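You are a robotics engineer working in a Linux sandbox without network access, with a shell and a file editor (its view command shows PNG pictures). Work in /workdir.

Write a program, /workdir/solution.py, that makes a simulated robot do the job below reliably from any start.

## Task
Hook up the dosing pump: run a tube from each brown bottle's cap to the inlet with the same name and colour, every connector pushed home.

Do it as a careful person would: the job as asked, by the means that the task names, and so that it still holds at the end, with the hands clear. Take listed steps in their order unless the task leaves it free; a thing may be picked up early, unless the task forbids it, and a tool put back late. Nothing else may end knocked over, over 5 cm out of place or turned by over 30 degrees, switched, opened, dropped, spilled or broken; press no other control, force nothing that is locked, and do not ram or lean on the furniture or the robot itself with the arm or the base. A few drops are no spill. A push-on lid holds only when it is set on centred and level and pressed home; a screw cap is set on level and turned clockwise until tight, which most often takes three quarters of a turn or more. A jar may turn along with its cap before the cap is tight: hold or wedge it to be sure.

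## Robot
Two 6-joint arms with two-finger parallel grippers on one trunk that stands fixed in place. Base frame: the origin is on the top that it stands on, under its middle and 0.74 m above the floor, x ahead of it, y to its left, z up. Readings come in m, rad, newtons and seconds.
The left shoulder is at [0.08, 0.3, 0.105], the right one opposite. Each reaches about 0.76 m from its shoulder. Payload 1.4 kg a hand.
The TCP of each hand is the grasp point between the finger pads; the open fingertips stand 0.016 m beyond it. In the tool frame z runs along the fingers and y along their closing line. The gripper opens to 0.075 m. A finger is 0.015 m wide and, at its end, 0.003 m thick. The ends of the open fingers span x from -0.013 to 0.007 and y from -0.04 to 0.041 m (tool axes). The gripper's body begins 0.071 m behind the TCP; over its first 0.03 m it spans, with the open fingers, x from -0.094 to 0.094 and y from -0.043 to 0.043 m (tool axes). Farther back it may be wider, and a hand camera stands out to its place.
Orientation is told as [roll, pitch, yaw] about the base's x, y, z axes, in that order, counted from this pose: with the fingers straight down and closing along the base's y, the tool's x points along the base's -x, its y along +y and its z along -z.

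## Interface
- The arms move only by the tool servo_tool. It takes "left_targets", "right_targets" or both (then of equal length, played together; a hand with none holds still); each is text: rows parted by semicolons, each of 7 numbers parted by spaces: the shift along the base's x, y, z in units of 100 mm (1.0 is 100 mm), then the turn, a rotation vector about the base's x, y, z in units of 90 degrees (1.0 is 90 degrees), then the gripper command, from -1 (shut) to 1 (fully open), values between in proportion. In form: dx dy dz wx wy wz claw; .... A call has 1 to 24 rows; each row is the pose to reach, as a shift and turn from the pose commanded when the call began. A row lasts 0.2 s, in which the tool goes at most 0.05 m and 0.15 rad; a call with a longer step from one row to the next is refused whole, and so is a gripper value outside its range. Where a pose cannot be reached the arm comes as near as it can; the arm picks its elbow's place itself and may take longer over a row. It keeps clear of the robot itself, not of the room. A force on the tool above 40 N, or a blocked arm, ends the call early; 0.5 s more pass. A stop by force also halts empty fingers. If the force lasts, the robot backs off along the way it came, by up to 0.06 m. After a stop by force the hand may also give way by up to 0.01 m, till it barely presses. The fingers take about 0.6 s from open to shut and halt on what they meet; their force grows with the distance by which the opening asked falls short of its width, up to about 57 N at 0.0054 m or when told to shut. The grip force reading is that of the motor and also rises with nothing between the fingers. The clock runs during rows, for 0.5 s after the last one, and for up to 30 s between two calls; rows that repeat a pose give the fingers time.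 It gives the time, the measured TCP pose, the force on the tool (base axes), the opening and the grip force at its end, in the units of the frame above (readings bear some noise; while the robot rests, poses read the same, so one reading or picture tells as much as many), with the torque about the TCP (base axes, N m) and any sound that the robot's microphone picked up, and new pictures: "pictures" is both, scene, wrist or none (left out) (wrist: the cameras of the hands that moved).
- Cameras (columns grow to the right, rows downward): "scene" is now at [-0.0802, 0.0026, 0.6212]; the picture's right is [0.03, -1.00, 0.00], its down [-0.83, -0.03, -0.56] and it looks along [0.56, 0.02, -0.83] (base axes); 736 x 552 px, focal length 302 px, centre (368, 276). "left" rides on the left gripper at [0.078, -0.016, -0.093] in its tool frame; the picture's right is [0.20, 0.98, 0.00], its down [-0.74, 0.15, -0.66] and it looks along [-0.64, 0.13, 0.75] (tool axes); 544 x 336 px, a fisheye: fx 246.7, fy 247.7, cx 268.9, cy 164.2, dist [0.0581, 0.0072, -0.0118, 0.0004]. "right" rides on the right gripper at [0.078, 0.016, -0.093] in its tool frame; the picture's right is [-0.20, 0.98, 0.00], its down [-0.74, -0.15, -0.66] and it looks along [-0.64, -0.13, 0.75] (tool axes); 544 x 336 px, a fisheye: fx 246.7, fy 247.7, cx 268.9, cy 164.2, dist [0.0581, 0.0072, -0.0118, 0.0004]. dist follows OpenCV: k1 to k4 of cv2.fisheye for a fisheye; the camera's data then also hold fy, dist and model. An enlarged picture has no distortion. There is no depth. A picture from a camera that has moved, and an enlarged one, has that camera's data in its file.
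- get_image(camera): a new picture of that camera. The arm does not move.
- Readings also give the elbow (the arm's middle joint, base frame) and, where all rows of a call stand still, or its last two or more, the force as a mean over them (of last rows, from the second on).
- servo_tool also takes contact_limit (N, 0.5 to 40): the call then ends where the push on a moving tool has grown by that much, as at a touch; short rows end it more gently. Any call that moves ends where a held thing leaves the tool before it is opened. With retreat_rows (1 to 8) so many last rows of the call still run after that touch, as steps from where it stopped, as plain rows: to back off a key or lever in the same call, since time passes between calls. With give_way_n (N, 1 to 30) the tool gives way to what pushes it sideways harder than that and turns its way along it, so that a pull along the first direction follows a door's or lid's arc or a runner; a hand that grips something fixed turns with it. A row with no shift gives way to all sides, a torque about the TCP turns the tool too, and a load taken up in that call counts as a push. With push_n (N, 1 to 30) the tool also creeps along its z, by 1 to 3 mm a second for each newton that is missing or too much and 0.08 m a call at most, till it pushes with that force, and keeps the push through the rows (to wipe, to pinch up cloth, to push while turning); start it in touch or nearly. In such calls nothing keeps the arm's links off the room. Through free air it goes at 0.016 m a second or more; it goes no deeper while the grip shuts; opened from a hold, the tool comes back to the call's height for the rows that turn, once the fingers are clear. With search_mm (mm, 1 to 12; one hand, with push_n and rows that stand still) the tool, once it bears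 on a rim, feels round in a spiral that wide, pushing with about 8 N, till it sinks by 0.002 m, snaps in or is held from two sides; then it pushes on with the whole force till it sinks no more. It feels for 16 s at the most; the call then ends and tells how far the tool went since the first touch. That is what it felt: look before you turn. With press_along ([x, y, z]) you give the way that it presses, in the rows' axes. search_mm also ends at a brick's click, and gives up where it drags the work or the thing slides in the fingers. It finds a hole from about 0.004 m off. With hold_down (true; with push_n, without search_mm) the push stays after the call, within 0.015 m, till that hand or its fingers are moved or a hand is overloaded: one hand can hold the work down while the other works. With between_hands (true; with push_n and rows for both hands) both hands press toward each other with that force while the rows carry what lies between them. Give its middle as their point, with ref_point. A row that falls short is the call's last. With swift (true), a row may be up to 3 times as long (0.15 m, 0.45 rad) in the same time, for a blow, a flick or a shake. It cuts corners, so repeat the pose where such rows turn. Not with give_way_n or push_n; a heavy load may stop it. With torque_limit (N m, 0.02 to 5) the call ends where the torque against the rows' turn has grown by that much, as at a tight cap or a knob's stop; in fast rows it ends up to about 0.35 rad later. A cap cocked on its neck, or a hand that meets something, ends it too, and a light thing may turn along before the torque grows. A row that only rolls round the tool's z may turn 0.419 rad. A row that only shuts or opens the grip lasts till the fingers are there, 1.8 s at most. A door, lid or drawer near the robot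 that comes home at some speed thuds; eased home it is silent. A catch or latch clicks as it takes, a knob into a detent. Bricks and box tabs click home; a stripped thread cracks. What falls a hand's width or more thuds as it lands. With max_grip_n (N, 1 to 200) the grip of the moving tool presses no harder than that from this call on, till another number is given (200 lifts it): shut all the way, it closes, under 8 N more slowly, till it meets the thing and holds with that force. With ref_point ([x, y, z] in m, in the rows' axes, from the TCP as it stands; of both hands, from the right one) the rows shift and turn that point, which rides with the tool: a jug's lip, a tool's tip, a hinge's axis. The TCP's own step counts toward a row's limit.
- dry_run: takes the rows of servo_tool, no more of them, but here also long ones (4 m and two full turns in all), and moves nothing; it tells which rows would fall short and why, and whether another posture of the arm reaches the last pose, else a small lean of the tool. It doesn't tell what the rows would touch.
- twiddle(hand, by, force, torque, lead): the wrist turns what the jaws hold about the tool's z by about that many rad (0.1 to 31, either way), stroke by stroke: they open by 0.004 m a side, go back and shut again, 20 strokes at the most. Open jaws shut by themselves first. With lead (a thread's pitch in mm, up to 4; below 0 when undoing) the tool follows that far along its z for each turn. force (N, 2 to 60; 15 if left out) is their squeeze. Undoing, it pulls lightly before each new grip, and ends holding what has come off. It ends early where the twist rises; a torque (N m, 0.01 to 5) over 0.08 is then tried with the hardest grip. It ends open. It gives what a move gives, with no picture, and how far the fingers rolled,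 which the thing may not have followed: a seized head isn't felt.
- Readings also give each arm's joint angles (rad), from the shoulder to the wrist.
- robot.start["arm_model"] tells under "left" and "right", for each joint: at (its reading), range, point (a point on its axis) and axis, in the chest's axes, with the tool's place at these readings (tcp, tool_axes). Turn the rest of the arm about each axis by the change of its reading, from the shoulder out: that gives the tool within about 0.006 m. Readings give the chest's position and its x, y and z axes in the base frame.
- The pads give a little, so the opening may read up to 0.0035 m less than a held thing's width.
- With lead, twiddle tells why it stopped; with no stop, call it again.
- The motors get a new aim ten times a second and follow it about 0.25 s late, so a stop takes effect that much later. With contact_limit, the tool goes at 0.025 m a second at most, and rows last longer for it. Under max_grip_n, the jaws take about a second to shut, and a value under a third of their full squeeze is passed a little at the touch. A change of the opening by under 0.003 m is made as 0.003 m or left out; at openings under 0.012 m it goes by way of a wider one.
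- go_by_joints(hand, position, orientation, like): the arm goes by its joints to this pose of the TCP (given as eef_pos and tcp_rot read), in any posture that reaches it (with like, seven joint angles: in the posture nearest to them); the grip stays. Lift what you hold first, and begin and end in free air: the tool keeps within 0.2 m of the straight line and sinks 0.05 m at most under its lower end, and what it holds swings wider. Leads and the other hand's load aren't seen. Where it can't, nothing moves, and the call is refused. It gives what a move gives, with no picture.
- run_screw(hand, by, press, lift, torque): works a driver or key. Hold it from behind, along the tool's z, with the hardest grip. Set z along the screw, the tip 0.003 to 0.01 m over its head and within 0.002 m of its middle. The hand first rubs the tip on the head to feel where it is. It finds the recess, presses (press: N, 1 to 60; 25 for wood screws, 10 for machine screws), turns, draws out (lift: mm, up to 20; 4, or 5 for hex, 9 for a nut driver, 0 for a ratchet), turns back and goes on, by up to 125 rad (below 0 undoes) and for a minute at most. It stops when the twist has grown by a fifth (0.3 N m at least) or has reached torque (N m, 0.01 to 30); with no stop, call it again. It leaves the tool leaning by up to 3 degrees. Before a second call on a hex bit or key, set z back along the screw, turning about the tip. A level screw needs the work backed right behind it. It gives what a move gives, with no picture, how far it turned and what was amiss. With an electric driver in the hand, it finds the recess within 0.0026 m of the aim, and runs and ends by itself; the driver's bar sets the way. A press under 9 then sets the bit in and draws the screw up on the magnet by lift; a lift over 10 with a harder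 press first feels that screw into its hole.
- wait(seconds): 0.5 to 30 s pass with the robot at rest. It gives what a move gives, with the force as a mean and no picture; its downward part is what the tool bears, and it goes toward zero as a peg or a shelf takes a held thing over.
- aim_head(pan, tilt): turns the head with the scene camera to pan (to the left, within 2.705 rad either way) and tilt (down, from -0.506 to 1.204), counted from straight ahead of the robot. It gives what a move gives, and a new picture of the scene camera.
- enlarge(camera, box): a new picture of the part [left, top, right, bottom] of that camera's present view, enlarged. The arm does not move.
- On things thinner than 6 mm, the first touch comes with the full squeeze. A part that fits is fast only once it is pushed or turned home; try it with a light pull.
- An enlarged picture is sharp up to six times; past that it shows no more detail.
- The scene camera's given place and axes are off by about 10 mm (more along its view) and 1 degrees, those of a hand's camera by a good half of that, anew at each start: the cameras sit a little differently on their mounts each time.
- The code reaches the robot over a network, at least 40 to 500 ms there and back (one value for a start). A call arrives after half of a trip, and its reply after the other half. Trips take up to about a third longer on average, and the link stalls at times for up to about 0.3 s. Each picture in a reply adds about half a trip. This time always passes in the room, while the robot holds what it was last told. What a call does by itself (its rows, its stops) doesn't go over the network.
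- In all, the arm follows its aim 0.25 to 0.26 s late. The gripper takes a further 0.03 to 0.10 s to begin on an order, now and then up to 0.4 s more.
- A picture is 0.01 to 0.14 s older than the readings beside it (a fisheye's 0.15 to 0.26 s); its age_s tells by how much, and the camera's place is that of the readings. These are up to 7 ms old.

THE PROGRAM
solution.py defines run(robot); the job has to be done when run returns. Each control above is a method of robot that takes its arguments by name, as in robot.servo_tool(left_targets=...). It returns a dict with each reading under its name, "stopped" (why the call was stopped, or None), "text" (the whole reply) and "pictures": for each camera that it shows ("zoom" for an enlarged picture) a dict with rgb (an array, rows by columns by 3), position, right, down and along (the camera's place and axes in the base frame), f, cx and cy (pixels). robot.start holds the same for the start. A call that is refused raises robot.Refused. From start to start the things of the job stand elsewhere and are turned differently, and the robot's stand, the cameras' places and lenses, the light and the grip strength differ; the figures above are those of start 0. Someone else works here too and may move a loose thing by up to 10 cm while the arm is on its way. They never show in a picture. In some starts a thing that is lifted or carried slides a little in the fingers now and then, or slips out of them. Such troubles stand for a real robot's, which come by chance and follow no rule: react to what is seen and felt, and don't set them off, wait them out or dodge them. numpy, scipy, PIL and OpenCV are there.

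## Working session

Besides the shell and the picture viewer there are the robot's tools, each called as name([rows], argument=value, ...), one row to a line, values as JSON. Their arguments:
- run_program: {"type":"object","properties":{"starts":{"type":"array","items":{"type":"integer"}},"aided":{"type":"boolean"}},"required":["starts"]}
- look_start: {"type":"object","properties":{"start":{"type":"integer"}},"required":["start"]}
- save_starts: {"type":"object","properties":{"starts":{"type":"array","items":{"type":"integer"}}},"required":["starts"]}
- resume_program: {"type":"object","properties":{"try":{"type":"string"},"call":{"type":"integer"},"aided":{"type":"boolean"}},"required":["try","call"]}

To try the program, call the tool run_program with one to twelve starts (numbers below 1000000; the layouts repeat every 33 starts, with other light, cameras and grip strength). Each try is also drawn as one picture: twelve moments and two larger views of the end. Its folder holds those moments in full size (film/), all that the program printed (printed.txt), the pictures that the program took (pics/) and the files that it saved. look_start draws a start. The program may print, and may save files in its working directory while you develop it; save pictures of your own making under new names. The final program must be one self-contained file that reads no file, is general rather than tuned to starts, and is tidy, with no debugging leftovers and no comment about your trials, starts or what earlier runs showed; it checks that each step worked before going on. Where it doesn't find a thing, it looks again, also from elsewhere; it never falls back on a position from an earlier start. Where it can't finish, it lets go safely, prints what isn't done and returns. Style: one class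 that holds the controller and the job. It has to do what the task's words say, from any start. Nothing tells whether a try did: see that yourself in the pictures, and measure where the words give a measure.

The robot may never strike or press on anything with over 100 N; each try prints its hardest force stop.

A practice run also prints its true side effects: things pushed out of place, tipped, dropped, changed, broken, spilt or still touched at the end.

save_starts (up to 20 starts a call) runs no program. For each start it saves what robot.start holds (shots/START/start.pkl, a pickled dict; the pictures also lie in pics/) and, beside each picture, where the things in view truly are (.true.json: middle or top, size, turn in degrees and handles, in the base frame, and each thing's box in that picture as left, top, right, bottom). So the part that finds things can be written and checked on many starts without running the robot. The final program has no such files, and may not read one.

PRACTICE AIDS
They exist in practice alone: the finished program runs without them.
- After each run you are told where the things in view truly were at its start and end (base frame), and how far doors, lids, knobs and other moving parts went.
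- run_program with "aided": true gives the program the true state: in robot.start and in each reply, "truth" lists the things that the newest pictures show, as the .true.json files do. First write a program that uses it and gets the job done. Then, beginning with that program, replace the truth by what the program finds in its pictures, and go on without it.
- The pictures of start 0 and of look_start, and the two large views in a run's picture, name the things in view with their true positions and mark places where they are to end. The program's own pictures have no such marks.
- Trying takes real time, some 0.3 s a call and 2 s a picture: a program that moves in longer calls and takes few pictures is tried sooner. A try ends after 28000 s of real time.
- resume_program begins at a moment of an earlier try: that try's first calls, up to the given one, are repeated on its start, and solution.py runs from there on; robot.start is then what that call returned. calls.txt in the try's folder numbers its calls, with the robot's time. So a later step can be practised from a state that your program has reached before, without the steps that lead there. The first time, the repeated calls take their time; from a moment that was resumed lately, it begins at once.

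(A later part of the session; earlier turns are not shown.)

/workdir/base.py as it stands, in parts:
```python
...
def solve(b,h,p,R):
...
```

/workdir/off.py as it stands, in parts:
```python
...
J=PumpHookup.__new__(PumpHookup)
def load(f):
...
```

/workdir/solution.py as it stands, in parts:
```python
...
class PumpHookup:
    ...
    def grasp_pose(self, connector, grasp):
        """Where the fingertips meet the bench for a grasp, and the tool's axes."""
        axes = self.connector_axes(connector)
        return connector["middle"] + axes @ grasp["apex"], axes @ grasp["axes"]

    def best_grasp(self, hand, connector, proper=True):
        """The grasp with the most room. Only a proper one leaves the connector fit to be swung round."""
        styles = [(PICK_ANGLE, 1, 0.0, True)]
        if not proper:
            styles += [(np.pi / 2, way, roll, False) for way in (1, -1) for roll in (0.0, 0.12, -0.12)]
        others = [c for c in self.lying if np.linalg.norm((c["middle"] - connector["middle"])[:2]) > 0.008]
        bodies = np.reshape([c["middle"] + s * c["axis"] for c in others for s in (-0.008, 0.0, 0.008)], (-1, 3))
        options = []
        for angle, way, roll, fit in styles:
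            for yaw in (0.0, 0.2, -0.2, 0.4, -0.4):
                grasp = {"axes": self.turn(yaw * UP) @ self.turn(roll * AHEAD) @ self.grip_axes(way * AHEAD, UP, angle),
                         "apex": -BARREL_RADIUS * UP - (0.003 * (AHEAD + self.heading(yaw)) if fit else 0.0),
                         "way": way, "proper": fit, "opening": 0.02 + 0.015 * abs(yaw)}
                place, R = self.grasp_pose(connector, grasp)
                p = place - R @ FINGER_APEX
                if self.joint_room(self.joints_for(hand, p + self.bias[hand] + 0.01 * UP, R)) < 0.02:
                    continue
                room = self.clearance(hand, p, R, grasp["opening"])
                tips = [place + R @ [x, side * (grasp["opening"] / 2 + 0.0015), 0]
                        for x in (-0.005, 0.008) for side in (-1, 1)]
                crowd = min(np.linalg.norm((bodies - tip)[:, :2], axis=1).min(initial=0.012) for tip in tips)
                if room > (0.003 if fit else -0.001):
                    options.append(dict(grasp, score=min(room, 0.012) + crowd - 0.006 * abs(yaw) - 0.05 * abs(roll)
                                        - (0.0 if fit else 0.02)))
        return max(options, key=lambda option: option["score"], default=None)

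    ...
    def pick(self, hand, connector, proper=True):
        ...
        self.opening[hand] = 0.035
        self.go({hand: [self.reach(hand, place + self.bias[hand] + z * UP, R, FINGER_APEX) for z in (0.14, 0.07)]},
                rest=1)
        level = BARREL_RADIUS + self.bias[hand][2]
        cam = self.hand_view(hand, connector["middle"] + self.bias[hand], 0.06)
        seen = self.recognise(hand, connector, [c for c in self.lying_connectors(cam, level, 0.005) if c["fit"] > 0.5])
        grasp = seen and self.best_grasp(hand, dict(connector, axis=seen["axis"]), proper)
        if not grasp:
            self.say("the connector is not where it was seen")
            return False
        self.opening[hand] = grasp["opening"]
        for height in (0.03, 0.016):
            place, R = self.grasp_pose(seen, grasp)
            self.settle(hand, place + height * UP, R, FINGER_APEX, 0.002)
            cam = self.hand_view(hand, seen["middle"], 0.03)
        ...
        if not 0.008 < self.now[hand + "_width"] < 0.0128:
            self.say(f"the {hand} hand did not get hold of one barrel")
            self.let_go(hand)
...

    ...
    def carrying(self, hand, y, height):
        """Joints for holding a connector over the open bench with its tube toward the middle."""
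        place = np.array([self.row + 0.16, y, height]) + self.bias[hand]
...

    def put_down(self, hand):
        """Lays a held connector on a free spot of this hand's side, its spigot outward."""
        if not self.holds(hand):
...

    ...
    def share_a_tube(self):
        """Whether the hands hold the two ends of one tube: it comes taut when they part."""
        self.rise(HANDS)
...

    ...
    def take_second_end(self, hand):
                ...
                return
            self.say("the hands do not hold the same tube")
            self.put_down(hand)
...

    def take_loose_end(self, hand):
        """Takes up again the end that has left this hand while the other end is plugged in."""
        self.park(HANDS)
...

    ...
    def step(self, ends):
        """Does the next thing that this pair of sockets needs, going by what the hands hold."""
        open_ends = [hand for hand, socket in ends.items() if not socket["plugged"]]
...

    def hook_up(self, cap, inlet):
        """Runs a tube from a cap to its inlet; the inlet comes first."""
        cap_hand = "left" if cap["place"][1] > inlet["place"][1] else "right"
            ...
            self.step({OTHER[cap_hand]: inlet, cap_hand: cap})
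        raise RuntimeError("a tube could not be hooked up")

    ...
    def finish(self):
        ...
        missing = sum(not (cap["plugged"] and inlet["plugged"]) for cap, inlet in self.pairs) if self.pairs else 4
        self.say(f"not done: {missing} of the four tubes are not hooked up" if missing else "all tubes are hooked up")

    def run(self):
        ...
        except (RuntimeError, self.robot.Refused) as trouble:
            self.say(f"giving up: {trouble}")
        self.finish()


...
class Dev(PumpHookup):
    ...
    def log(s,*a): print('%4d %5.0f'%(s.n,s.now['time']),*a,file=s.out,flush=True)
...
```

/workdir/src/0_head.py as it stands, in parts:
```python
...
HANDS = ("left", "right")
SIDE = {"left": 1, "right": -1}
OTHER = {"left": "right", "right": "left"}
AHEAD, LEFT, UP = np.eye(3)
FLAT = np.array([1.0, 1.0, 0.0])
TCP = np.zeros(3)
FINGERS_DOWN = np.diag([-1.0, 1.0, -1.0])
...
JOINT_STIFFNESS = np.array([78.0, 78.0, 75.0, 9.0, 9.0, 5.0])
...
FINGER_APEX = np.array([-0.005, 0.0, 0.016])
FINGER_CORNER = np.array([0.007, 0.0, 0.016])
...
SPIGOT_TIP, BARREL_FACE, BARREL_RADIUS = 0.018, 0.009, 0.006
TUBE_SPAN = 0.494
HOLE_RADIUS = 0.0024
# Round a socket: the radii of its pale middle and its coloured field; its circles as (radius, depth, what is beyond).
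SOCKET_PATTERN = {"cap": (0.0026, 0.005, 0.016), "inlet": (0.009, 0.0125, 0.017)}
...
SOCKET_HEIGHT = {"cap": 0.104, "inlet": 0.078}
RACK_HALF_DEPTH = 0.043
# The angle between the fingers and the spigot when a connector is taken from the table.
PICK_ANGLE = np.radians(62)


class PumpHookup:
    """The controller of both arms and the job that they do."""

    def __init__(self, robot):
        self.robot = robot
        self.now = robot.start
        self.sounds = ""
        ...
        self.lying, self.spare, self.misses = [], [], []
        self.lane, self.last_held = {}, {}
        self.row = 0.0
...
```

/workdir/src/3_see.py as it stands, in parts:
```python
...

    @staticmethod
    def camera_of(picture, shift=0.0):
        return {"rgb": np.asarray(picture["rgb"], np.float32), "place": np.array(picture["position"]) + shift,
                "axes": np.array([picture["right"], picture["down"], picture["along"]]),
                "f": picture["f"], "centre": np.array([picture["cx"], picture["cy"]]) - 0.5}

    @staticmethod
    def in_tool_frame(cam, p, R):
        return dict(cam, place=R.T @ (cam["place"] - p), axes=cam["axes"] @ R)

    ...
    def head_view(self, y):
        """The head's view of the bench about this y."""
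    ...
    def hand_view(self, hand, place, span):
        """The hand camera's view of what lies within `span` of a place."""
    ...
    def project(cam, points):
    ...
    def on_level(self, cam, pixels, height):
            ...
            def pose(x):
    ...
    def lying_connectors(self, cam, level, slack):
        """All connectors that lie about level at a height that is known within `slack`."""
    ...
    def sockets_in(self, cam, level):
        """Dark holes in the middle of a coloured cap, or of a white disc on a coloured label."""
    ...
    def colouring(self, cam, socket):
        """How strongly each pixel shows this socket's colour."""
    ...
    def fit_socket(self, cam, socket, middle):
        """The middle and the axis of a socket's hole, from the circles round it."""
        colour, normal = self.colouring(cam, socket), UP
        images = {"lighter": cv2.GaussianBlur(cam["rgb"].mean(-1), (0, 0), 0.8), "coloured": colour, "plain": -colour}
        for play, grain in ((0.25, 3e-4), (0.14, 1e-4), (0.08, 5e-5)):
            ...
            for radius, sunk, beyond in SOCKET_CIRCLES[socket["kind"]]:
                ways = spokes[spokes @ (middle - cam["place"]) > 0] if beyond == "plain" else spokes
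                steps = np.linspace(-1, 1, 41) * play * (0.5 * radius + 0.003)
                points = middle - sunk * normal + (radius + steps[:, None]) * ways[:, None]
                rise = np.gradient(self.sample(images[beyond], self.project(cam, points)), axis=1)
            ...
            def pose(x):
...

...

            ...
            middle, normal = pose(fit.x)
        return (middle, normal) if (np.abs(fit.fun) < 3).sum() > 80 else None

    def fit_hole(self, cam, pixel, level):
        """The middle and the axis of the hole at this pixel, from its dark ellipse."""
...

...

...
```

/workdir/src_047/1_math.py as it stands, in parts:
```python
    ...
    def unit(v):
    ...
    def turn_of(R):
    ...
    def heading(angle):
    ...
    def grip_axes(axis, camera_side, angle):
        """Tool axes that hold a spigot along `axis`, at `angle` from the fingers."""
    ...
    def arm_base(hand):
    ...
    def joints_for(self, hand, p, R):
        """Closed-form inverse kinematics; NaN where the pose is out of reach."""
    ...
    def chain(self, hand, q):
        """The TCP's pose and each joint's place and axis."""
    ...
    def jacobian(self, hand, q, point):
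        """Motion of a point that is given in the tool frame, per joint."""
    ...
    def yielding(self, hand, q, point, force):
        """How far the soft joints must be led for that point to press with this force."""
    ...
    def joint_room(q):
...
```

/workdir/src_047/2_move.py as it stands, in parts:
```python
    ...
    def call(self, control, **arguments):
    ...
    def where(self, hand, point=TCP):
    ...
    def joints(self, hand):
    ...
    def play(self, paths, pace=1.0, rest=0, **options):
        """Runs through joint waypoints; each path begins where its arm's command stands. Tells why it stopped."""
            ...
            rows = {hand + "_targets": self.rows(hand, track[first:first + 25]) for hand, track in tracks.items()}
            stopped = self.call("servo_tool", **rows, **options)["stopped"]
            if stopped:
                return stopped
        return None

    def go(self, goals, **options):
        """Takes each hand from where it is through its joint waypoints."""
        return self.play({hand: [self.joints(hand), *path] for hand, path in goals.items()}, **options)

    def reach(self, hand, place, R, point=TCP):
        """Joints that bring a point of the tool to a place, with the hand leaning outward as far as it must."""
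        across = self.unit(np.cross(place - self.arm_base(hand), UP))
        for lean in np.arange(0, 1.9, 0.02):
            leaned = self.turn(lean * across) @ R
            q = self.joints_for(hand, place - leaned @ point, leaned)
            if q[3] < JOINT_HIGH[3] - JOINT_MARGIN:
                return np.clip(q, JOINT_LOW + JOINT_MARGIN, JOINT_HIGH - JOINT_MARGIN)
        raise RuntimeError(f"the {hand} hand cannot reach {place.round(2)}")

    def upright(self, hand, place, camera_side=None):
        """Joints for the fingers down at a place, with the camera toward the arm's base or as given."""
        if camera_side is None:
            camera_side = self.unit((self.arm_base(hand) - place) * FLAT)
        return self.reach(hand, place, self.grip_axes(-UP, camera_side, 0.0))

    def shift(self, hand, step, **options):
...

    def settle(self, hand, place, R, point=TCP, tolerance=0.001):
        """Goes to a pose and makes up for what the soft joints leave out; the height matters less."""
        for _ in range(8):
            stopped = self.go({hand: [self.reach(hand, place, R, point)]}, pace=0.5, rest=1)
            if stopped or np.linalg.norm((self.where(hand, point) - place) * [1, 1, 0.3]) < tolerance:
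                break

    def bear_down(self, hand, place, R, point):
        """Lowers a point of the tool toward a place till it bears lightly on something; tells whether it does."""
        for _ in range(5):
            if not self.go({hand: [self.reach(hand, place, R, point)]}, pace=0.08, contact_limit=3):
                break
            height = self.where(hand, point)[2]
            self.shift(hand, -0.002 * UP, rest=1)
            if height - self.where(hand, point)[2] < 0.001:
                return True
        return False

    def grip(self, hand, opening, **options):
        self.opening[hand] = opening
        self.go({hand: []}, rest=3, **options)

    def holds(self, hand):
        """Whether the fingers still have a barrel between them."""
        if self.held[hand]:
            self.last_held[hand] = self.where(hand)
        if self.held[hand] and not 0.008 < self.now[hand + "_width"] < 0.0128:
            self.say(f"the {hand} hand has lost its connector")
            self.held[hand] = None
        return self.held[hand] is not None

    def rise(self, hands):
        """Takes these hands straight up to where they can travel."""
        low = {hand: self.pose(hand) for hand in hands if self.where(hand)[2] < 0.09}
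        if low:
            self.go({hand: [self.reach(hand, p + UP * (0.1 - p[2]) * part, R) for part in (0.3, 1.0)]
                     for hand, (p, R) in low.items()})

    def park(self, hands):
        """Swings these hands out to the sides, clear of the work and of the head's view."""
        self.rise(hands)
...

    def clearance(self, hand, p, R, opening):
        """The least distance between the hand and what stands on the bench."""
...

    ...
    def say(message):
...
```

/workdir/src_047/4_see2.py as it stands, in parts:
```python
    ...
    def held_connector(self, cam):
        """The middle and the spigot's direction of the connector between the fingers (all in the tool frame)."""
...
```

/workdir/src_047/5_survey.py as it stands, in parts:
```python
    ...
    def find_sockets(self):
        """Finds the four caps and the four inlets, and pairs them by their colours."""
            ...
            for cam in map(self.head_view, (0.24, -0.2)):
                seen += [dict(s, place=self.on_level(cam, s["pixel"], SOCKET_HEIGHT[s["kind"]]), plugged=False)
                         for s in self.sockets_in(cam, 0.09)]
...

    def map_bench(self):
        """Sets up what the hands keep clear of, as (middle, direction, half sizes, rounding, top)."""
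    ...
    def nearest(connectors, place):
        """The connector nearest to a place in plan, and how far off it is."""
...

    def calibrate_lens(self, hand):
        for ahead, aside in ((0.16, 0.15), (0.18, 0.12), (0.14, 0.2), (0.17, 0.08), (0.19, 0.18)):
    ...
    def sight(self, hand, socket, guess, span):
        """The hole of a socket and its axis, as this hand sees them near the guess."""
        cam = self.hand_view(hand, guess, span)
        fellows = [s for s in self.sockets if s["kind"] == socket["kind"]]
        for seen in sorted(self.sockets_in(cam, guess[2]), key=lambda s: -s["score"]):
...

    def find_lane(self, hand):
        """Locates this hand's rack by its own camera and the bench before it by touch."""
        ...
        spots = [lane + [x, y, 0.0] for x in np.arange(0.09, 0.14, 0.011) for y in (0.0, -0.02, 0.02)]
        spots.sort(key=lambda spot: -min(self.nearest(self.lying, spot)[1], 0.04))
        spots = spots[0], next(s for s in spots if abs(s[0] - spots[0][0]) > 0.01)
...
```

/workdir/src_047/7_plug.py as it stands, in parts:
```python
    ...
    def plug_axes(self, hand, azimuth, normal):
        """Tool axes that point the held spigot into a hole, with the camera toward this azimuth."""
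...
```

```bash
cd /workdir && python3 - <<'E'
import re,glob,numpy as np
rows=[]
for f in sorted(glob.glob('runs/04[4-7]*/log.txt')):
    cur=None
    for l in open(f):
        if ' plug ' in l: w=l.split(); who=w[3][0]+w[4][0]+w[6][:4]
        m=re.search(r'on hole \(([^)]*)\) F \[([^]]*)\]',l)
        if m: cur=dict(f=f.split('/')[1]+'@'+l.split()[0],who=who,off=np.array(m[1].split(),float),F=float(m[2].split()[2]),p=[],ok=False); rows.append(cur)
        m=re.search(r'press (\d+) tip \(([^)]*)\) F \[([^]]*)\]',l)
        if m and cur and (not cur['p'] or int(m[1])>cur['p'][-1][0]) and not cur.get('end'): cur['p'].append((int(m[1]),float(m[2].split()[2]),float(m[3].split()[2])))
        elif m and cur: cur['end']=1
        if 'snap' in l and cur: cur['ok']=True
rows.sort(key=lambda r:np.hypot(*r['off'][:2]))
for r in rows: print('%-16s %-7s'%(r['f'],r['who']),'OK ' if r['ok'] else 'RIM','%.1f'%np.hypot(*r['off'][:2]),r['off'].tolist(),'F%.0f'%r['F'],' '.join('%.0f:%.1f'%(p[2],p[1]) for p in r['p']))
E
cat > feas7.py <<'E'
from off import *
J.bias={h:np.zeros(3) for h in HANDS}; J.held={}
for X,px in ((0.175,0.144),(0.175,0.185),(0.225,0.235)):
  for name,hand,pl in (('amber in','left',(px,-0.026,.078)),('violet in','right',(px,0.024,.078)),('citrus in','left',(px,0.074,.078)),('marine in','right',(px,0.124,.078)),('amber cap','right',(X,-.115,.104)),('violet cap','left',(X,.215,.104)),('citrus cap','right',(X,-.195,.104)),('marine cap','left',(X,.295,.104))):
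    out=[]
    for th in (-5,0,5,10,15,20,25,30):
        a=np.array([np.sin(np.radians(th)),0,np.cos(np.radians(th))]); J.held[hand]=dict(axis=a); tip=np.array([0,0,.015])+.018*a
        best=-9
        for az in np.radians(np.arange(150,211,10)):
            R=J.plug_axes(hand,az,UP); best=max(best,min(J.joint_room(J.joints_for(hand,np.array(pl)+z*UP-R@tip,R)) for z in (0.0,0.02)))
        out.append('%5.2f'%best)
    print(X,px,'%-11s'%name,*out)
print(J.chain('left',np.array([0.9,-0.1,1.5,1.0,0,0]))[0])
E
python3 feas7.py
```

```text
047_start4@649   li73.3  OK  0.0 [0.0, -0.0, -1.5] F2 5:-2.1 10:-4.0 14:-9.5
047_start1@761   ri111.  OK  0.1 [-0.0, 0.1, -1.6] F2 4:-2.0 7:-3.8 14:-10.6
047_start4@296   rc-111  OK  0.1 [0.1, -0.0, 1.2] F0 5:-4.5 12:-7.0 14:-8.3 17:-11.8
047_start0@139   li-18.  OK  0.1 [-0.1, -0.1, -1.6] F2 4:-1.7 10:-4.9 13:-10.4
047_start0@176   rc-108  OK  0.1 [-0.1, -0.1, -0.7] F2 3:-1.4 10:-4.8 13:-9.5
047_start0@411   lc225.  OK  0.2 [-0.0, -0.2, -0.7] F3 5:-1.5 8:-3.7 14:-5.4 16:-8.9
045_start0@557   rc-187  OK  0.2 [-0.1, -0.2, -1.8] F2 6:-1.2 8:-1.9 13:-5.5 16:-9.6
047_start0@528   li82.5  OK  0.2 [0.1, -0.2, -1.0] F1 5:-2.6 11:-5.4 13:-10.2
047_start5@982   rc-203  OK  0.2 [-0.2, -0.1, 0.2] F1 5:-3.4 11:-5.6 13:-6.7 16:-11.2
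047_start7@296   ri30.2  OK  0.2 [-0.1, 0.2, -0.7] F2 3:-0.9 10:-4.9 14:-9.4
045_start0@516   li82.3  OK  0.3 [-0.1, 0.3, -1.5] F3 6:-2.0 11:-4.2 13:-9.1
047_start7@186   rc-108  OK  0.3 [0.3, 0.1, -1.1] F3 4:-1.1 8:-3.5 15:-8.8
045_start0@169   rc-108  OK  0.4 [0.3, 0.2, -0.5] F2 4:-1.6 10:-4.8 13:-6.1 16:-10.0
047_start4@260   li-25.  OK  0.4 [0.2, 0.3, -2.6] F3 6:-0.9 7:-2.6 12:-9.1
047_start4@510   ri23.6  OK  0.4 [0.2, 0.3, -0.7] F2 4:-1.4 8:-4.8 17:-10.2
047_start5@527   rc-126  OK  0.4 [-0.4, 0.0, -1.8] F2 7:-2.1 10:-3.7 13:-9.1
045_start0@333   lc226.  OK  0.4 [0.3, 0.3, -0.8] F2 4:-1.7 10:-4.3 15:-5.8 16:-9.8
045_start0@137   li-18.  OK  0.4 [0.2, 0.4, -0.7] F1 2:-1.5 10:-5.9 15:-10.9
047_start1@404   lc201.  OK  0.4 [0.4, -0.2, -2.2] F3 6:-1.2 8:-3.1 14:-5.6 15:-9.1
047_start4@687   rc-191  OK  0.5 [-0.4, -0.3, -0.5] F0 5:-2.4 11:-4.7 14:-5.8 17:-9.6
047_start1@630   rc-201  OK  0.5 [0.1, -0.5, -1.5] F2 6:-1.5 10:-3.0 12:-4.8 16:-10.0
047_start5@723   lc194.  OK  0.5 [0.5, -0.2, -1.4] F2 5:-1.7 10:-4.3 14:-6.8 16:-10.0
047_start7@355   lc221.  OK  0.6 [0.4, -0.4, 1.1] F-0 4:-3.4 8:-6.0 13:-11.4
047_start0@566   rc-187  OK  0.6 [-0.3, 0.5, -0.3] F0 4:-2.4 8:-4.7 11:-11.0
047_start1@855   lc279.  OK  0.6 [0.5, 0.3, -1.6] F2 7:-1.8 7:-3.5 12:-9.6
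047_start1@183   li-34.  OK  0.6 [0.4, -0.5, -0.2] F-0 5:-4.6 11:-7.7 14:-12.7
047_start1@589   li63.4  OK  0.6 [-0.5, 0.4, -3.2] F5 5:-0.1 8:-2.2 14:-3.5 18:-7.5
044_start0@197   li-18.  OK  0.7 [-0.3, -0.6, -2.4] F4 4:-0.6 8:-3.0 13:-9.4
047_start0@377   ri31.9  OK  0.7 [-0.3, 0.6, 0.1] F1 4:-2.7 12:-5.7 15:-6.8 17:-10.5
047_start1@223   rc-123  OK  0.7 [-0.7, -0.1, 0.0] F0 4:-2.9 9:-5.2 13:-10.3
047_start1@366   ri14.6  OK  0.7 [0.1, 0.7, 1.3] F-1 6:-4.9 11:-7.2 12:-12.0
047_start5@686   ri7.7   OK  0.7 [-0.6, 0.4, -1.9] F2 6:-1.9 9:-3.8 15:-6.1 19:-10.0
047_start5@945   li56.1  OK  0.7 [0.6, -0.4, -2.3] F4 4:-0.3 8:-2.7 10:-5.3 22:-9.4
045_start0@300   ri32.0  OK  0.8 [0.7, -0.3, -1.3] F1 5:-1.8 11:-4.7 14:-9.5
047_start5@495   li-40.  OK  1.0 [1.0, 0.1, -3.4] F1 4:-1.2 12:-5.1 14:-9.7
047_start4@550   lc216.  OK  1.0 [-0.9, 0.5, -2.1] F4 6:-0.5 10:-2.1 14:-3.5 15:-7.3
047_start7@120   li-19.  OK  1.1 [-0.7, -0.9, -1.7] F4 4:-0.5 9:-3.9 14:-5.7 18:-9.8
047_start1@163   li-34.  RIM 1.2 [1.0, -0.6, -2.2] F0 6:-0.8 12:-1.2 16:-1.5 18:-1.7
047_start1@551   li63.4  RIM 1.4 [1.3, -0.4, -1.0] F6 6:-0.1 8:-0.6 15:-0.8 19:-1.1
047_start1@572   li63.4  RIM 1.4 [-0.2, -1.4, -0.8] F4 5:-0.2 11:-0.7 16:-1.3 19:-1.2
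047_start1@528   li63.4  RIM 1.6 [0.6, -1.5, -1.0] F4 5:0.1 13:-0.7 16:-0.8 18:-0.9
047_start5@473   li-40.  RIM 1.9 [0.7, -1.8, -1.1] F2 4:-0.7 10:-1.9 16:-2.7 19:-2.6
044_start0@180   li-18.  RIM 2.0 [0.5, -1.9, -0.1] F0 9:-1.6 10:-1.5 17:-2.5 18:-2.8
047_start7@163   rc-108  RIM 2.1 [1.5, 1.5, -1.1] F5 5:-0.1 8:-0.1 18:-0.6 18:-1.1
047_start5@367   li-40.  RIM 2.3 [0.5, -2.2, -0.0] F3 4:-0.5 12:-1.9 14:-2.5 20:-2.9
047_start5@347   li-40.  RIM 2.4 [1.2, -2.1, -0.2] F6 3:-0.2 12:-1.9 17:-2.3 16:-2.2
047_start5@389   li-40.  RIM 2.5 [1.8, -1.7, -0.2] F4 4:-0.1 10:-1.6 17:-2.3 18:-2.4
047_start7@333   lc221.  RIM 2.5 [1.4, -2.1, -0.5] F4 8:-0.3 9:-1.4 15:-2.0 18:-2.0
045_start0@773   ri132.  RIM 2.7 [2.4, 1.3, -2.5] F-0 1:-9.9 15:-12.6 13:-12.1 18:-13.1 22:-14.1 23:-14.9 27:-18.8 32:-20.3 32:-20.4
047_start5@321   li-40.  RIM 2.7 [1.1, -2.5, -0.3] F3 6:-0.3 9:-1.6 15:-2.4 20:-3.0
047_start5@429   li-40.  RIM 3.4 [1.7, -3.0, -1.0] F4 6:-0.6 11:-1.3 14:-2.1 19:-2.8
045_start0@807   ri132.  RIM 3.5 [3.5, 0.4, -2.6] F1 1:-9.9 15:-11.9 11:-11.7 14:-12.2 18:-12.6 23:-14.1 26:-15.9 30:-20.1 4:-10.0
045_start0@739   ri132.  RIM 3.9 [3.9, 0.6, -3.5] F1 1:-9.3 11:-11.0 11:-11.4 15:-11.7 21:-13.1 22:-14.2 25:-14.7 26:-15.7 29:-20.0
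045_start0@705   ri132.  RIM 7.7 [6.3, 4.4, -5.2] F2 3:-6.4 7:-8.2 12:-8.7 14:-9.4 15:-10.0 23:-13.1 24:-13.1 24:-13.5 32:-19.2
0.175 0.144 amber in     0.20  0.17  0.20  0.27  0.35  0.42  0.49  0.56
0.175 0.144 violet in    0.20  0.17  0.20  0.28  0.35  0.42  0.49  0.56
0.175 0.144 citrus in    0.20  0.20  0.25  0.31  0.37  0.42  0.47  0.52
0.175 0.144 marine in    0.05  0.00 -0.06  0.05  0.17  0.27  0.37  0.46
0.175 0.144 amber cap    0.07  0.09  0.15  0.21  0.27  0.33  0.39  0.44
0.175 0.144 violet cap  -0.00  0.04  0.09  0.13  0.17  0.22  0.26  0.30
0.175 0.144 citrus cap   0.01  0.06  0.10  0.15  0.20  0.24  0.29  0.33
0.175 0.144 marine cap  -0.04  0.00  0.04  0.07  0.11  0.14  0.18  0.21
0.175 0.185 amber in     0.17  0.16  0.19  0.27  0.36  0.44  0.53  0.61
0.175 0.185 violet in    0.17  0.16  0.19  0.28  0.36  0.45  0.53  0.61
0.175 0.185 citrus in    0.20  0.20  0.26  0.33  0.40  0.47  0.53  0.60
0.175 0.185 marine in   -0.01 -0.05 -0.10  0.02  0.16  0.28  0.39  0.50
0.175 0.185 amber cap    0.07  0.09  0.15  0.21  0.27  0.33  0.39  0.44
0.175 0.185 violet cap  -0.00  0.04  0.09  0.13  0.17  0.22  0.26  0.30
0.175 0.185 citrus cap   0.01  0.06  0.10  0.15  0.20  0.24  0.29  0.33
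0.175 0.185 marine cap  -0.04  0.00  0.04  0.07  0.11  0.14  0.18  0.21
0.225 0.235 amber in     0.12  0.12  0.15  0.26  0.36  0.46  0.56  0.66
0.225 0.235 violet in    0.12  0.12  0.15  0.26  0.36  0.46  0.56  0.66
0.225 0.235 citrus in    0.18  0.19  0.26  0.34  0.43  0.51  0.59  0.68
0.225 0.235 marine in   -0.15 -0.18 -0.23 -0.12  0.11  0.26  0.40  0.52
0.225 0.235 amber cap    0.08  0.09  0.17  0.24  0.32  0.39  0.46  0.54
0.225 0.235 violet cap   0.04  0.08  0.14  0.20  0.26  0.32  0.37  0.43
0.225 0.235 citrus cap   0.04  0.09  0.15  0.21  0.27  0.33  0.40  0.46
0.225 0.235 marine cap   0.02  0.07  0.12  0.17  0.22  0.27  0.32  0.37
[0.2805 0.5778 0.2616]
```

```bash
cd /workdir && ls shots | wc -l; ls shots/3 shots/3/pics | head; python3 - <<'E'
import json,glob,numpy as np
for s in range(33):
    f=glob.glob(f'shots/{s}/**/*scene*.true.json',recursive=True)
    if not f: continue
    T=json.load(open(f[0])); T=T if isinstance(T,list) else T.get('things',T)
    C=[(np.array(t['centre']),t['yaw']) for t in T if t['name']=='tube connector']
    B=[t['centre'][0] for t in T if 'feed bottle' in t['name']]
    row=np.median(B) if B else 0.175
    L=sorted([c for c in C if c[0][1]>0.03],key=lambda c:c[0][0]); R=sorted([c for c in C if c[0][1]<0.03],key=lambda c:c[0][0])
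    f=lambda c,lane:'%s%3.0f,%4.0f'%('!' if c[0][0]-row<0.088 and abs(c[0][1]-lane)<0.035 else ' ',(c[0][0]-row)*1e3,c[0][1]*1e3)
    print('%2d %.3f'%(s,row),*[f(c,0.271) for c in L],'|',*[f(c,-0.171) for c in R])
E
```

```text
33
shots/3:
pics
start.pkl

shots/3/pics:
000_left.json
000_left.png
000_left.true.json
000_right.json
000_right.png
 0 0.175   52, 217   96, 295  137, 327  212, 345 | ! 57,-197   94,-275  146,-167  235,-148
 1 0.175   75, 230  130, 260  198, 325  226, 327 |  118,-262  130,-163  169,-229  216,-167
 2 0.175  131, 223  163, 330  165, 266  195, 211 |   85,-268  164,-229  180,-283
 3 0.175   75, 339  155, 329  171, 181  243, 233 | ! 85,-155  111,-306  151,-164  202,-260
 4 0.175   68, 229  161, 334  242, 326  261, 126 |   48,-297  116,-256  138,-160  203,-166
 5 0.225   99, 344  164, 337  168, 285  235, 266 | ! 85,-150  128,-156  168,-209  211,-228
 6 0.175   70, 223  117, 217  151, 287  230, 299 |  114,-269  125,-206  190,-271  225,-195
 7 0.175  147, 322  159, 193  190, 245  242, 345 |   59,-287  111,-168  155,-248  201,-147
 8 0.175   89, 214  137, 229  181, 177  192, 340 |  107,-265  141,-271  151,-316  247,-151
 9 0.175   89, 332  120, 189  187, 228  206, 313 | ! 56,-161  115,-305  185,-266  210,-181
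10 0.225  112, 219  151, 248  162, 333  190, 182 |   65,-273  134,-246  154,-161  184,-312
11 0.175 ! 57, 295  113, 173  178, 325  241, 246 | ! 73,-199  101,-321  138,-167  214,-247
12 0.175   83, 222  158, 238  198, 183  203, 331 |  135,-270  138,-158  170,-255  239,-309
13 0.175 ! 73, 260  134, 281  172, 195  235, 202 |   70,-234  142,-281  199,-200  211,-293
14 0.175 ! 60, 249  134, 251  180, 326  196, 224 | ! 67,-155   98,-232  191,-218  215,-269
15 0.175  134, 296  179, 182  183, 310  224, 271 |   53,-292  129,-195  179,-184  233,-223
16 0.175   93, 227  126, 333  169, 230  237, 242 |   82,-267  130,-161  160,-264  217,-251
17 0.175  100, 368  177, 311  227, 301  247, 226 | ! 64,-168  168,-190  187,-100  209,-267
18 0.175   85, 205  104, 342  216, 319  291, 206 |   76,-282   98,-151  159,-263  243,-175
19 0.225 ! 80, 254  154, 184  195, 216  196, 343 |   62,-240  101,-307  137,-148  238,-276
20 0.175   60, 235   77, 338  127, 295  151, 219 |  103,-256  114,-154  143,-199  223,-270
21 0.175  108, 217  130, 274  169, 294  225, 193 |   99,-277  122,-219  137,-284  206,-191
22 0.175   94, 226  142, 278  189, 338  236, 255 |   89,-268  169,-216  228,-154  241,-239
23 0.175   87, 333  132, 200  167, 312 | ! 81,-161  121,-266  136,-181  243,-280
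24 0.175   87, 212  158, 299  172, 213  205, 345 |   40,-279  187,-194  207,-281  228,-149
25 0.175 ! 68, 237  116, 315  131, 222  236, 301 |   88,-178   94,-271  164,-247  221,-193
26 0.175   57, 225 ! 83, 284  193, 337  235, 221 |   91,-268  125,-152  127,-207  151,-266
27 0.225  101, 251  145, 337  180, 222  246, 343 |   91,-243  187,-155  207,-271  246,-151
28 0.175   82, 343   93, 233  177, 238  196, 224 |   78,-238  130,-258  240,-268
29 0.175  143, 310  153, 248  196, 321  249, 267 |   98,-181  121,-162  164,-246  248,-227
30 0.175   65, 212  105, 315  167, 347  204, 235 |  151,-273  214,-256  254,-137
31 0.175  114, 234  141, 329  178, 301  210, 248 |   63,-258  187,-163  225,-191  245,-245
32 0.175 ! 65, 294   75, 214  159, 280  197, 203 |   69,-270 ! 72,-199  161,-206  185,-268
```

```bash
cd /workdir && grep -h -A1 " span " runs/047_*/log.txt | grep -v "^--" | awk '/span/{s=$4} /share/{printf "%s:%s ", s, $4}'; echo; grep -h "bear_down" runs/047_*/log.txt | awk '{print $4}' | sort | uniq -c; cat xw.py; cat zv.py | head -30
```

```text
0.476:True 0.479:True 0.520:False 0.476:True 0.479:True 0.479:True 0.486:True 0.487:True 0.488:True 0.487:True 0.482:True 0.476:True 0.517:False 0.524:False 0.478:True 0.477:True 0.479:True 0.477:True 0.475:True 0.482:True 0.466:True 0.535:False 0.485:True 0.438:True 0.480:True 0.480:True 0.478:True 0.479:True 0.480:True 0.483:True 
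     36 True

# watch: a head picture after every travelling move
_call=Dev.call
def watching(s,control,**k):
    r=_call(s,control,**k)
    w=[x.name for x in traceback.extract_stack()]
    if control=='servo_tool' and not {'press','settle','swing','bear_down','insert'}&set(w):
        z=s.robot.enlarge(camera='scene',box=[190,150,550,420])
        P=[(t['centre'],t['yaw']) for t in z.get('truth') or [] if 'pump' in t['name']]
        s.log('  watch',P,mm(s.where('left')),mm(s.where('right')),s.force('left'),s.force('right'))
        cv2.imwrite('w_%04d.jpg'%s.n,np.asarray(z['pictures']['zoom']['rgb'])[...,::-1])
    return r
Dev.call=watching
_play=PumpHookup.play
def play_short(s,paths,**k):
    if max(map(len,paths.values()))>2:
        for i in range(max(map(len,paths.values()))-1):
            st=_play(s,{h:[p[min(i,len(p)-1)],p[min(i+1,len(p)-1)]] for h,p in paths.items()},**k)
            if st: return st
        return None
    return _play(s,paths,**k)
PumpHookup.play=play_short
# zv.py run cols height sel...: sheet of zooms by call number (a-b ranges) or by caller name, with fits drawn
from off import *
import sys
Z=zooms(sys.argv[1]); ims=[]
def hit(z,s):
    if s[0].isdigit():
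        a=[int(x) for x in s.split('-')]; return a[0]<=z['n']<=a[-1]
    return z['caller']==[s]
for z in Z:
    if not any(hit(z,s) for s in sys.argv[4:]): continue
    cam=zcam(z); im=bgr(cam)
    if z['caller']==['inspect']:
        cam=J.in_tool_frame(cam,*z['pose']); r=J.held_connector(cam)
        if r: draw(im,cam,r['middle'],r['axis']); print(z['n'],(r['middle']*1e3).round(1),np.degrees(np.arctan2(r['axis'][0],r['axis'][2])).round(1),round(r['fit'],2))
    cv2.putText(im,'%d %s'%(z['n'],z['h']),(5,30),0,1,(0,0,255),2); ims.append(im)
sheet(ims,int(sys.argv[2]),int(sys.argv[3]))
```

```bash
cd /workdir && python3 - <<'E'
import re
def sub(f,a,b,n=1):
    s=open(f).read(); assert s.count(a)>=1,(f,a); open(f,'w').write(s.replace(a,b,n))
def cut(f,start,end,new=''):
    s=open(f).read(); i=s.index(start); j=s.index(end,i) if end else len(s); open(f,'w').write(s[:i]+new+s[j:])
H='src/0_head.py'
sub(H,'HOLE_RADIUS = 0.0024\n','')
sub(H,'''PICK_ANGLE = np.radians(62)
''','''PICK_ANGLE = np.radians(62)
# Below this height a hand that turns or travels could get its camera under a plugged tube.
TRAVEL_HEIGHT = 0.17
''')
sub(H,'''"""The controller of both arms and the job that they do."""
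''','''"""The controller of both arms and the job that they do.

    A mishap that a later step can make good raises InterruptedError; RuntimeError ends the job.
    """
''')
M='src/2_move.py'
sub(M,'''            stopped = self.call("servo_tool", **rows, **options)["stopped"]
            if stopped:
                return stopped
        return None

    def go(self, goals, **options):
        """Takes each hand from where it is through its joint waypoints."""
        return self.play({hand: [self.joints(hand), *path] for hand, path in goals.items()}, **options)
''','''            stopped = self.call("servo_tool", **rows, **options)["stopped"]
            self.check_holds(stopped or "")
            if stopped:
                return stopped
        return None

    def has_barrel(self, hand):
        return 0.008 < self.now[hand + "_width"] < 0.0128

    def check_holds(self, stopped):
        """Opens a hand whose connector is gone, so that it does not drag the tube along."""
        for hand in HANDS:
            if self.held[hand] and (f"{hand} hand): the held thing left" in stopped or not self.has_barrel(hand)):
                self.held[hand], self.lost_at[hand] = None, self.where(hand)
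                self.grip(hand, 0.03, max_grip_n=200)
                raise InterruptedError(f"the {hand} hand has lost its connector")

    def go(self, goals, **options):
        """Takes each hand from where it is through its joint waypoints; tells of a touch that was asked for."""
        stopped = self.play({hand: [self.joints(hand), *path] for hand, path in goals.items()}, **options)
        if stopped and "contact_limit" not in options:
            raise InterruptedError(stopped)
        return bool(stopped)
''')
cut(M,'    def settle(','    def clearance(','''    def settle(self, hand, place, R, point=TCP, tolerance=0.001):
        """Goes to a pose and makes up for what the soft joints leave out; the height matters less."""
        for _ in range(8):
            self.go({hand: [self.reach(hand, place, R, point)]}, pace=0.5, rest=1)
            if np.linalg.norm((self.where(hand, point) - place) * [1, 1, 0.3]) < tolerance:
                break

    def bear_down(self, hand, place, R, point):
        """Lowers a point of the tool toward a place till it bears lightly on something; tells whether it does."""
        for _ in range(10):
            if not self.go({hand: [self.reach(hand, place, R, point)]}, pace=0.08, contact_limit=3):
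                break
            height = self.where(hand, point)[2]
            self.shift(hand, -0.002 * UP, rest=1)
            if height - self.where(hand, point)[2] < 0.001:
                return True
        return False

    def grip(self, hand, opening, **options):
        self.opening[hand] = opening
        self.go({hand: []}, rest=3, **options)

    def rise(self, hands, height=TRAVEL_HEIGHT):
        """Takes these hands straight up to where they can turn and travel."""
        low = {hand: self.pose(hand) for hand in hands if self.where(hand)[2] < height - 0.025}
        if low:
            self.go({hand: [self.reach(hand, p + UP * (height - p[2]) * part, R) for part in (0.2, 0.6, 1.0)]
                     for hand, (p, R) in low.items()}, pace=0.7)

    def park(self, hands):
        """Swings these hands out to the sides, clear of the work and of the head's view."""
        self.rise(hands)
        goals = {hand: [np.array([0.9 * SIDE[hand], -0.1, 1.5, 1.0, 0.0, 0.0])] for hand in hands}
        if any(np.abs(goals[hand][0] - self.joints(hand)).max() > 0.1 for hand in hands):
            self.go(goals)

    def travel(self, hand, q, distance=0.235):
        """Takes a hand to these joints; the other parks or, with the tube, waits this far off on its own side."""
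        other, goals = OTHER[hand], {hand: [q]}
        self.rise(HANDS)
        if self.held[other]:
            y = self.chain(hand, q)[0][1] + distance * SIDE[other]
            goals[other] = [self.upright(other, np.array([self.row + 0.19, y, TRAVEL_HEIGHT - 0.01]),
                                         self.heading(1.6 * SIDE[other]))]
        else:
            self.park([other])
        self.go(goals, pace=0.7)

''')
sub(H,'self.lane, self.last_held = {}, {}','self.lane = {}\n        self.lost_at = {hand: self.where(hand) for hand in HANDS}')
S='src/3_see.py'
cut(S,'    def fit_hole(',None)
s=open(S).read().rstrip('\n')+'\n\n'; open(S,'w').write(s)
sub(S,''', "coloured": colour, "plain": -colour}''',''', "coloured": self.colouring(cam, socket)}''')
sub(S,'''        colour, normal = self.colouring(cam, socket), UP
''','''        normal = UP
''')
sub(S,'''                ways = spokes[spokes @ (middle - cam["place"]) > 0] if beyond == "plain" else spokes
''','')
sub(S,'* ways[:, None]','* spokes[:, None]')
sub(S,'.sum() > 80 else None','.sum() > 60 else None')
V='src/5_survey.py'
cut(V,'    def map_bench(','    @staticmethod\n    def nearest','''    def follow_pump(self):
        """Keeps up with the pump, which stands loose: moves the inlets as one body to where the head sees them."""
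        inlets = [s for s in self.sockets if s["kind"] == "inlet"]
        cam = self.head_view(np.mean([s["place"][1] for s in inlets]))
        spots = [(s["place"], self.spot(cam, s, s["place"], 0.12)) for s in inlets]
        spots = np.array([[complex(*place[:2]) for place in pair] for pair in spots if pair[1] is not None])
        for count in range(len(spots), 1, -1):
            for chosen in combinations(spots, count):
                old, new = np.transpose(chosen)
                turn = np.exp(1j * np.angle(np.vdot(old - old.mean(), new - new.mean())))
                if np.abs(turn * (old - old.mean()) + new.mean() - new).max() < 0.003:
                    for inlet in inlets:
                        place = turn * (complex(*inlet["place"][:2]) - old.mean()) + new.mean()
                        inlet["place"] = np.array([place.real, place.imag, inlet["place"][2]])
                    return self.map_bench()
        return self.map_bench()

    def map_bench(self):
        """Sets up what the hands keep clear of, as (middle, direction, half sizes, rounding, top)."""
        caps, inlets = (np.array([s["place"] * FLAT for s in self.sockets if s["kind"] == kind])
                        for kind in ("cap", "inlet"))
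        self.row, self.middle, _ = caps.mean(0)
        across = self.unit(inlets[0] - inlets[-1])
        front = np.cross(across, UP)
        self.obstacles = [(inlets.mean(0) + 0.007 * front, across, (0.108, 0.05), 0.0, 0.079),
                          (inlets.mean(0) + 0.04 * front, across, (0.098, 0.035), 0.0, 0.062)]
        for rack, outer, side in ((caps[:2], caps[0], 1), (caps[2:], caps[3], -1)):
            self.obstacles.append((rack.mean(0), LEFT, (0.087, RACK_HALF_DEPTH), 0.0, 0.03))
            self.obstacles.append((outer + side * 0.447 * LEFT, LEFT, (0.3, 0.5), 0.0, 0.1))
        for cap in caps:
            self.obstacles += [(cap, LEFT, (0.0, 0.0), 0.032, 0.075), (cap, LEFT, (0.0, 0.0), 0.02, 0.104)]
        self.obstacles += [(s["place"], LEFT, (0.0, 0.0), BARREL_RADIUS, s["place"][2] + 0.03)
                           for s in self.sockets if s["plugged"]]

    def survey(self, sides=(1, -1)):
        """Notes where connectors lie on these sides; returns those that lie where none lay before."""
        seen, kept = [], self.lying
        ys = [self.middle + 0.22 * side - 0.03 for side in sides]
        for cam in map(self.head_view, ys):
            plugs = self.project(cam, np.array([s["place"] + 0.005 * UP for s in self.sockets]))
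            for connector in self.lying_connectors(cam, BARREL_RADIUS, 0.0005):
                pixel = self.project(cam, connector["middle"])
                if (connector["fit"] > 0.4 and np.linalg.norm(plugs - pixel, axis=1).min() > 0.035 * cam["f"]
                        and self.nearest(seen, connector["middle"])[1] > 0.008):
                    seen.append(connector)
        moved = [c for c in seen if self.nearest(kept, c["middle"])[1] > 0.008 and c["fit"] > 0.5]
        self.lying = seen + [c for c in kept if min(abs(c["middle"][1] - y) for y in ys) > 0.24
                             and self.nearest(seen, c["middle"])[1] > 0.008]
        return moved

    def search(self):
        """Looks with the hands' cameras for connectors that the bottles and the pump hide from the head."""
        for hand in HANDS:
            for aside in (0.34, 0.22, 0.1):
                place = np.array([self.row + 0.16, self.middle + aside * SIDE[hand], TRAVEL_HEIGHT])
                self.travel(hand, self.upright(hand, place, SIDE[hand] * LEFT))
                cam = self.hand_view(hand, place * FLAT - [0.06, 0.07 * SIDE[hand], 0.0], 0.13)
                for connector in self.lying_connectors(cam, BARREL_RADIUS + self.bias[hand][2], 0.003):
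                    middle = connector["middle"] - self.bias[hand]
                    if connector["fit"] > 0.6 and middle[2] < 0.02 and self.nearest(self.lying, middle)[1] > 0.025:
                        self.lying.append(dict(connector, middle=middle * FLAT + BARREL_RADIUS * UP))
        self.park(HANDS)

    def open_sockets(self):
        """The sockets whose holes the head sees."""
        holes = [self.on_level(cam, s["pixel"], SOCKET_HEIGHT[s["kind"]])
                 for cam in map(self.head_view, (0.24, -0.2)) for s in self.sockets_in(cam, 0.09)]
        return [s for s in self.sockets if any(np.linalg.norm(hole - s["place"]) < 0.005 for hole in holes)]

''')
sub(V,'''    def calibrate_lens(''','''    @staticmethod
    def room_at(place, connectors):
        """How far a place is, in plan, from these connectors and from the tubes that run on behind them."""
        gaps = [np.linalg.norm((c["middle"] + np.clip((place - c["middle"]) @ c["axis"], back, front) * c["axis"]
                                - place)[:2]) - radius
                for c in connectors for back, front, radius in ((-0.008, 0.012, BARREL_RADIUS), (-0.2, 0.0, 0.002))]
        return min(gaps, default=1.0)

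    def calibrate_lens(''')
cut(V,'        fellows = [s for s in self.sockets if s["kind"] == socket["kind"]]','    def find_lane(','''        place = self.spot(cam, socket, guess, span)
        hole = place is not None and self.fit_socket(cam, socket, place)
        return hole if hole and abs(hole[0][2] - guess[2]) < 0.4 * span and hole[1][2] > 0.98 else None

''')
sub(V,'spots.sort(key=lambda spot: -min(self.nearest(self.lying, spot)[1], 0.04))','spots.sort(key=lambda spot: -min(self.room_at(spot, self.lying), 0.02))')
sub(H,'import re\n','import re\nfrom itertools import combinations\n')
E
cat > src/6_pick.py <<'E'
    # ---------------------------------------------------------------- taking a tube

    def connector_axes(self, connector):
        axis = self.unit(connector["axis"] * FLAT)
        return np.c_[axis, np.cross(UP, axis), UP]

    def grasp_pose(self, connector, grasp):
        """Where the fingertips meet the bench for a grasp, and the tool's axes."""
        axes = self.connector_axes(connector)
        return connector["middle"] + axes @ grasp["apex"], axes @ grasp["axes"]

    def best_grasp(self, hand, connector, proper=True):
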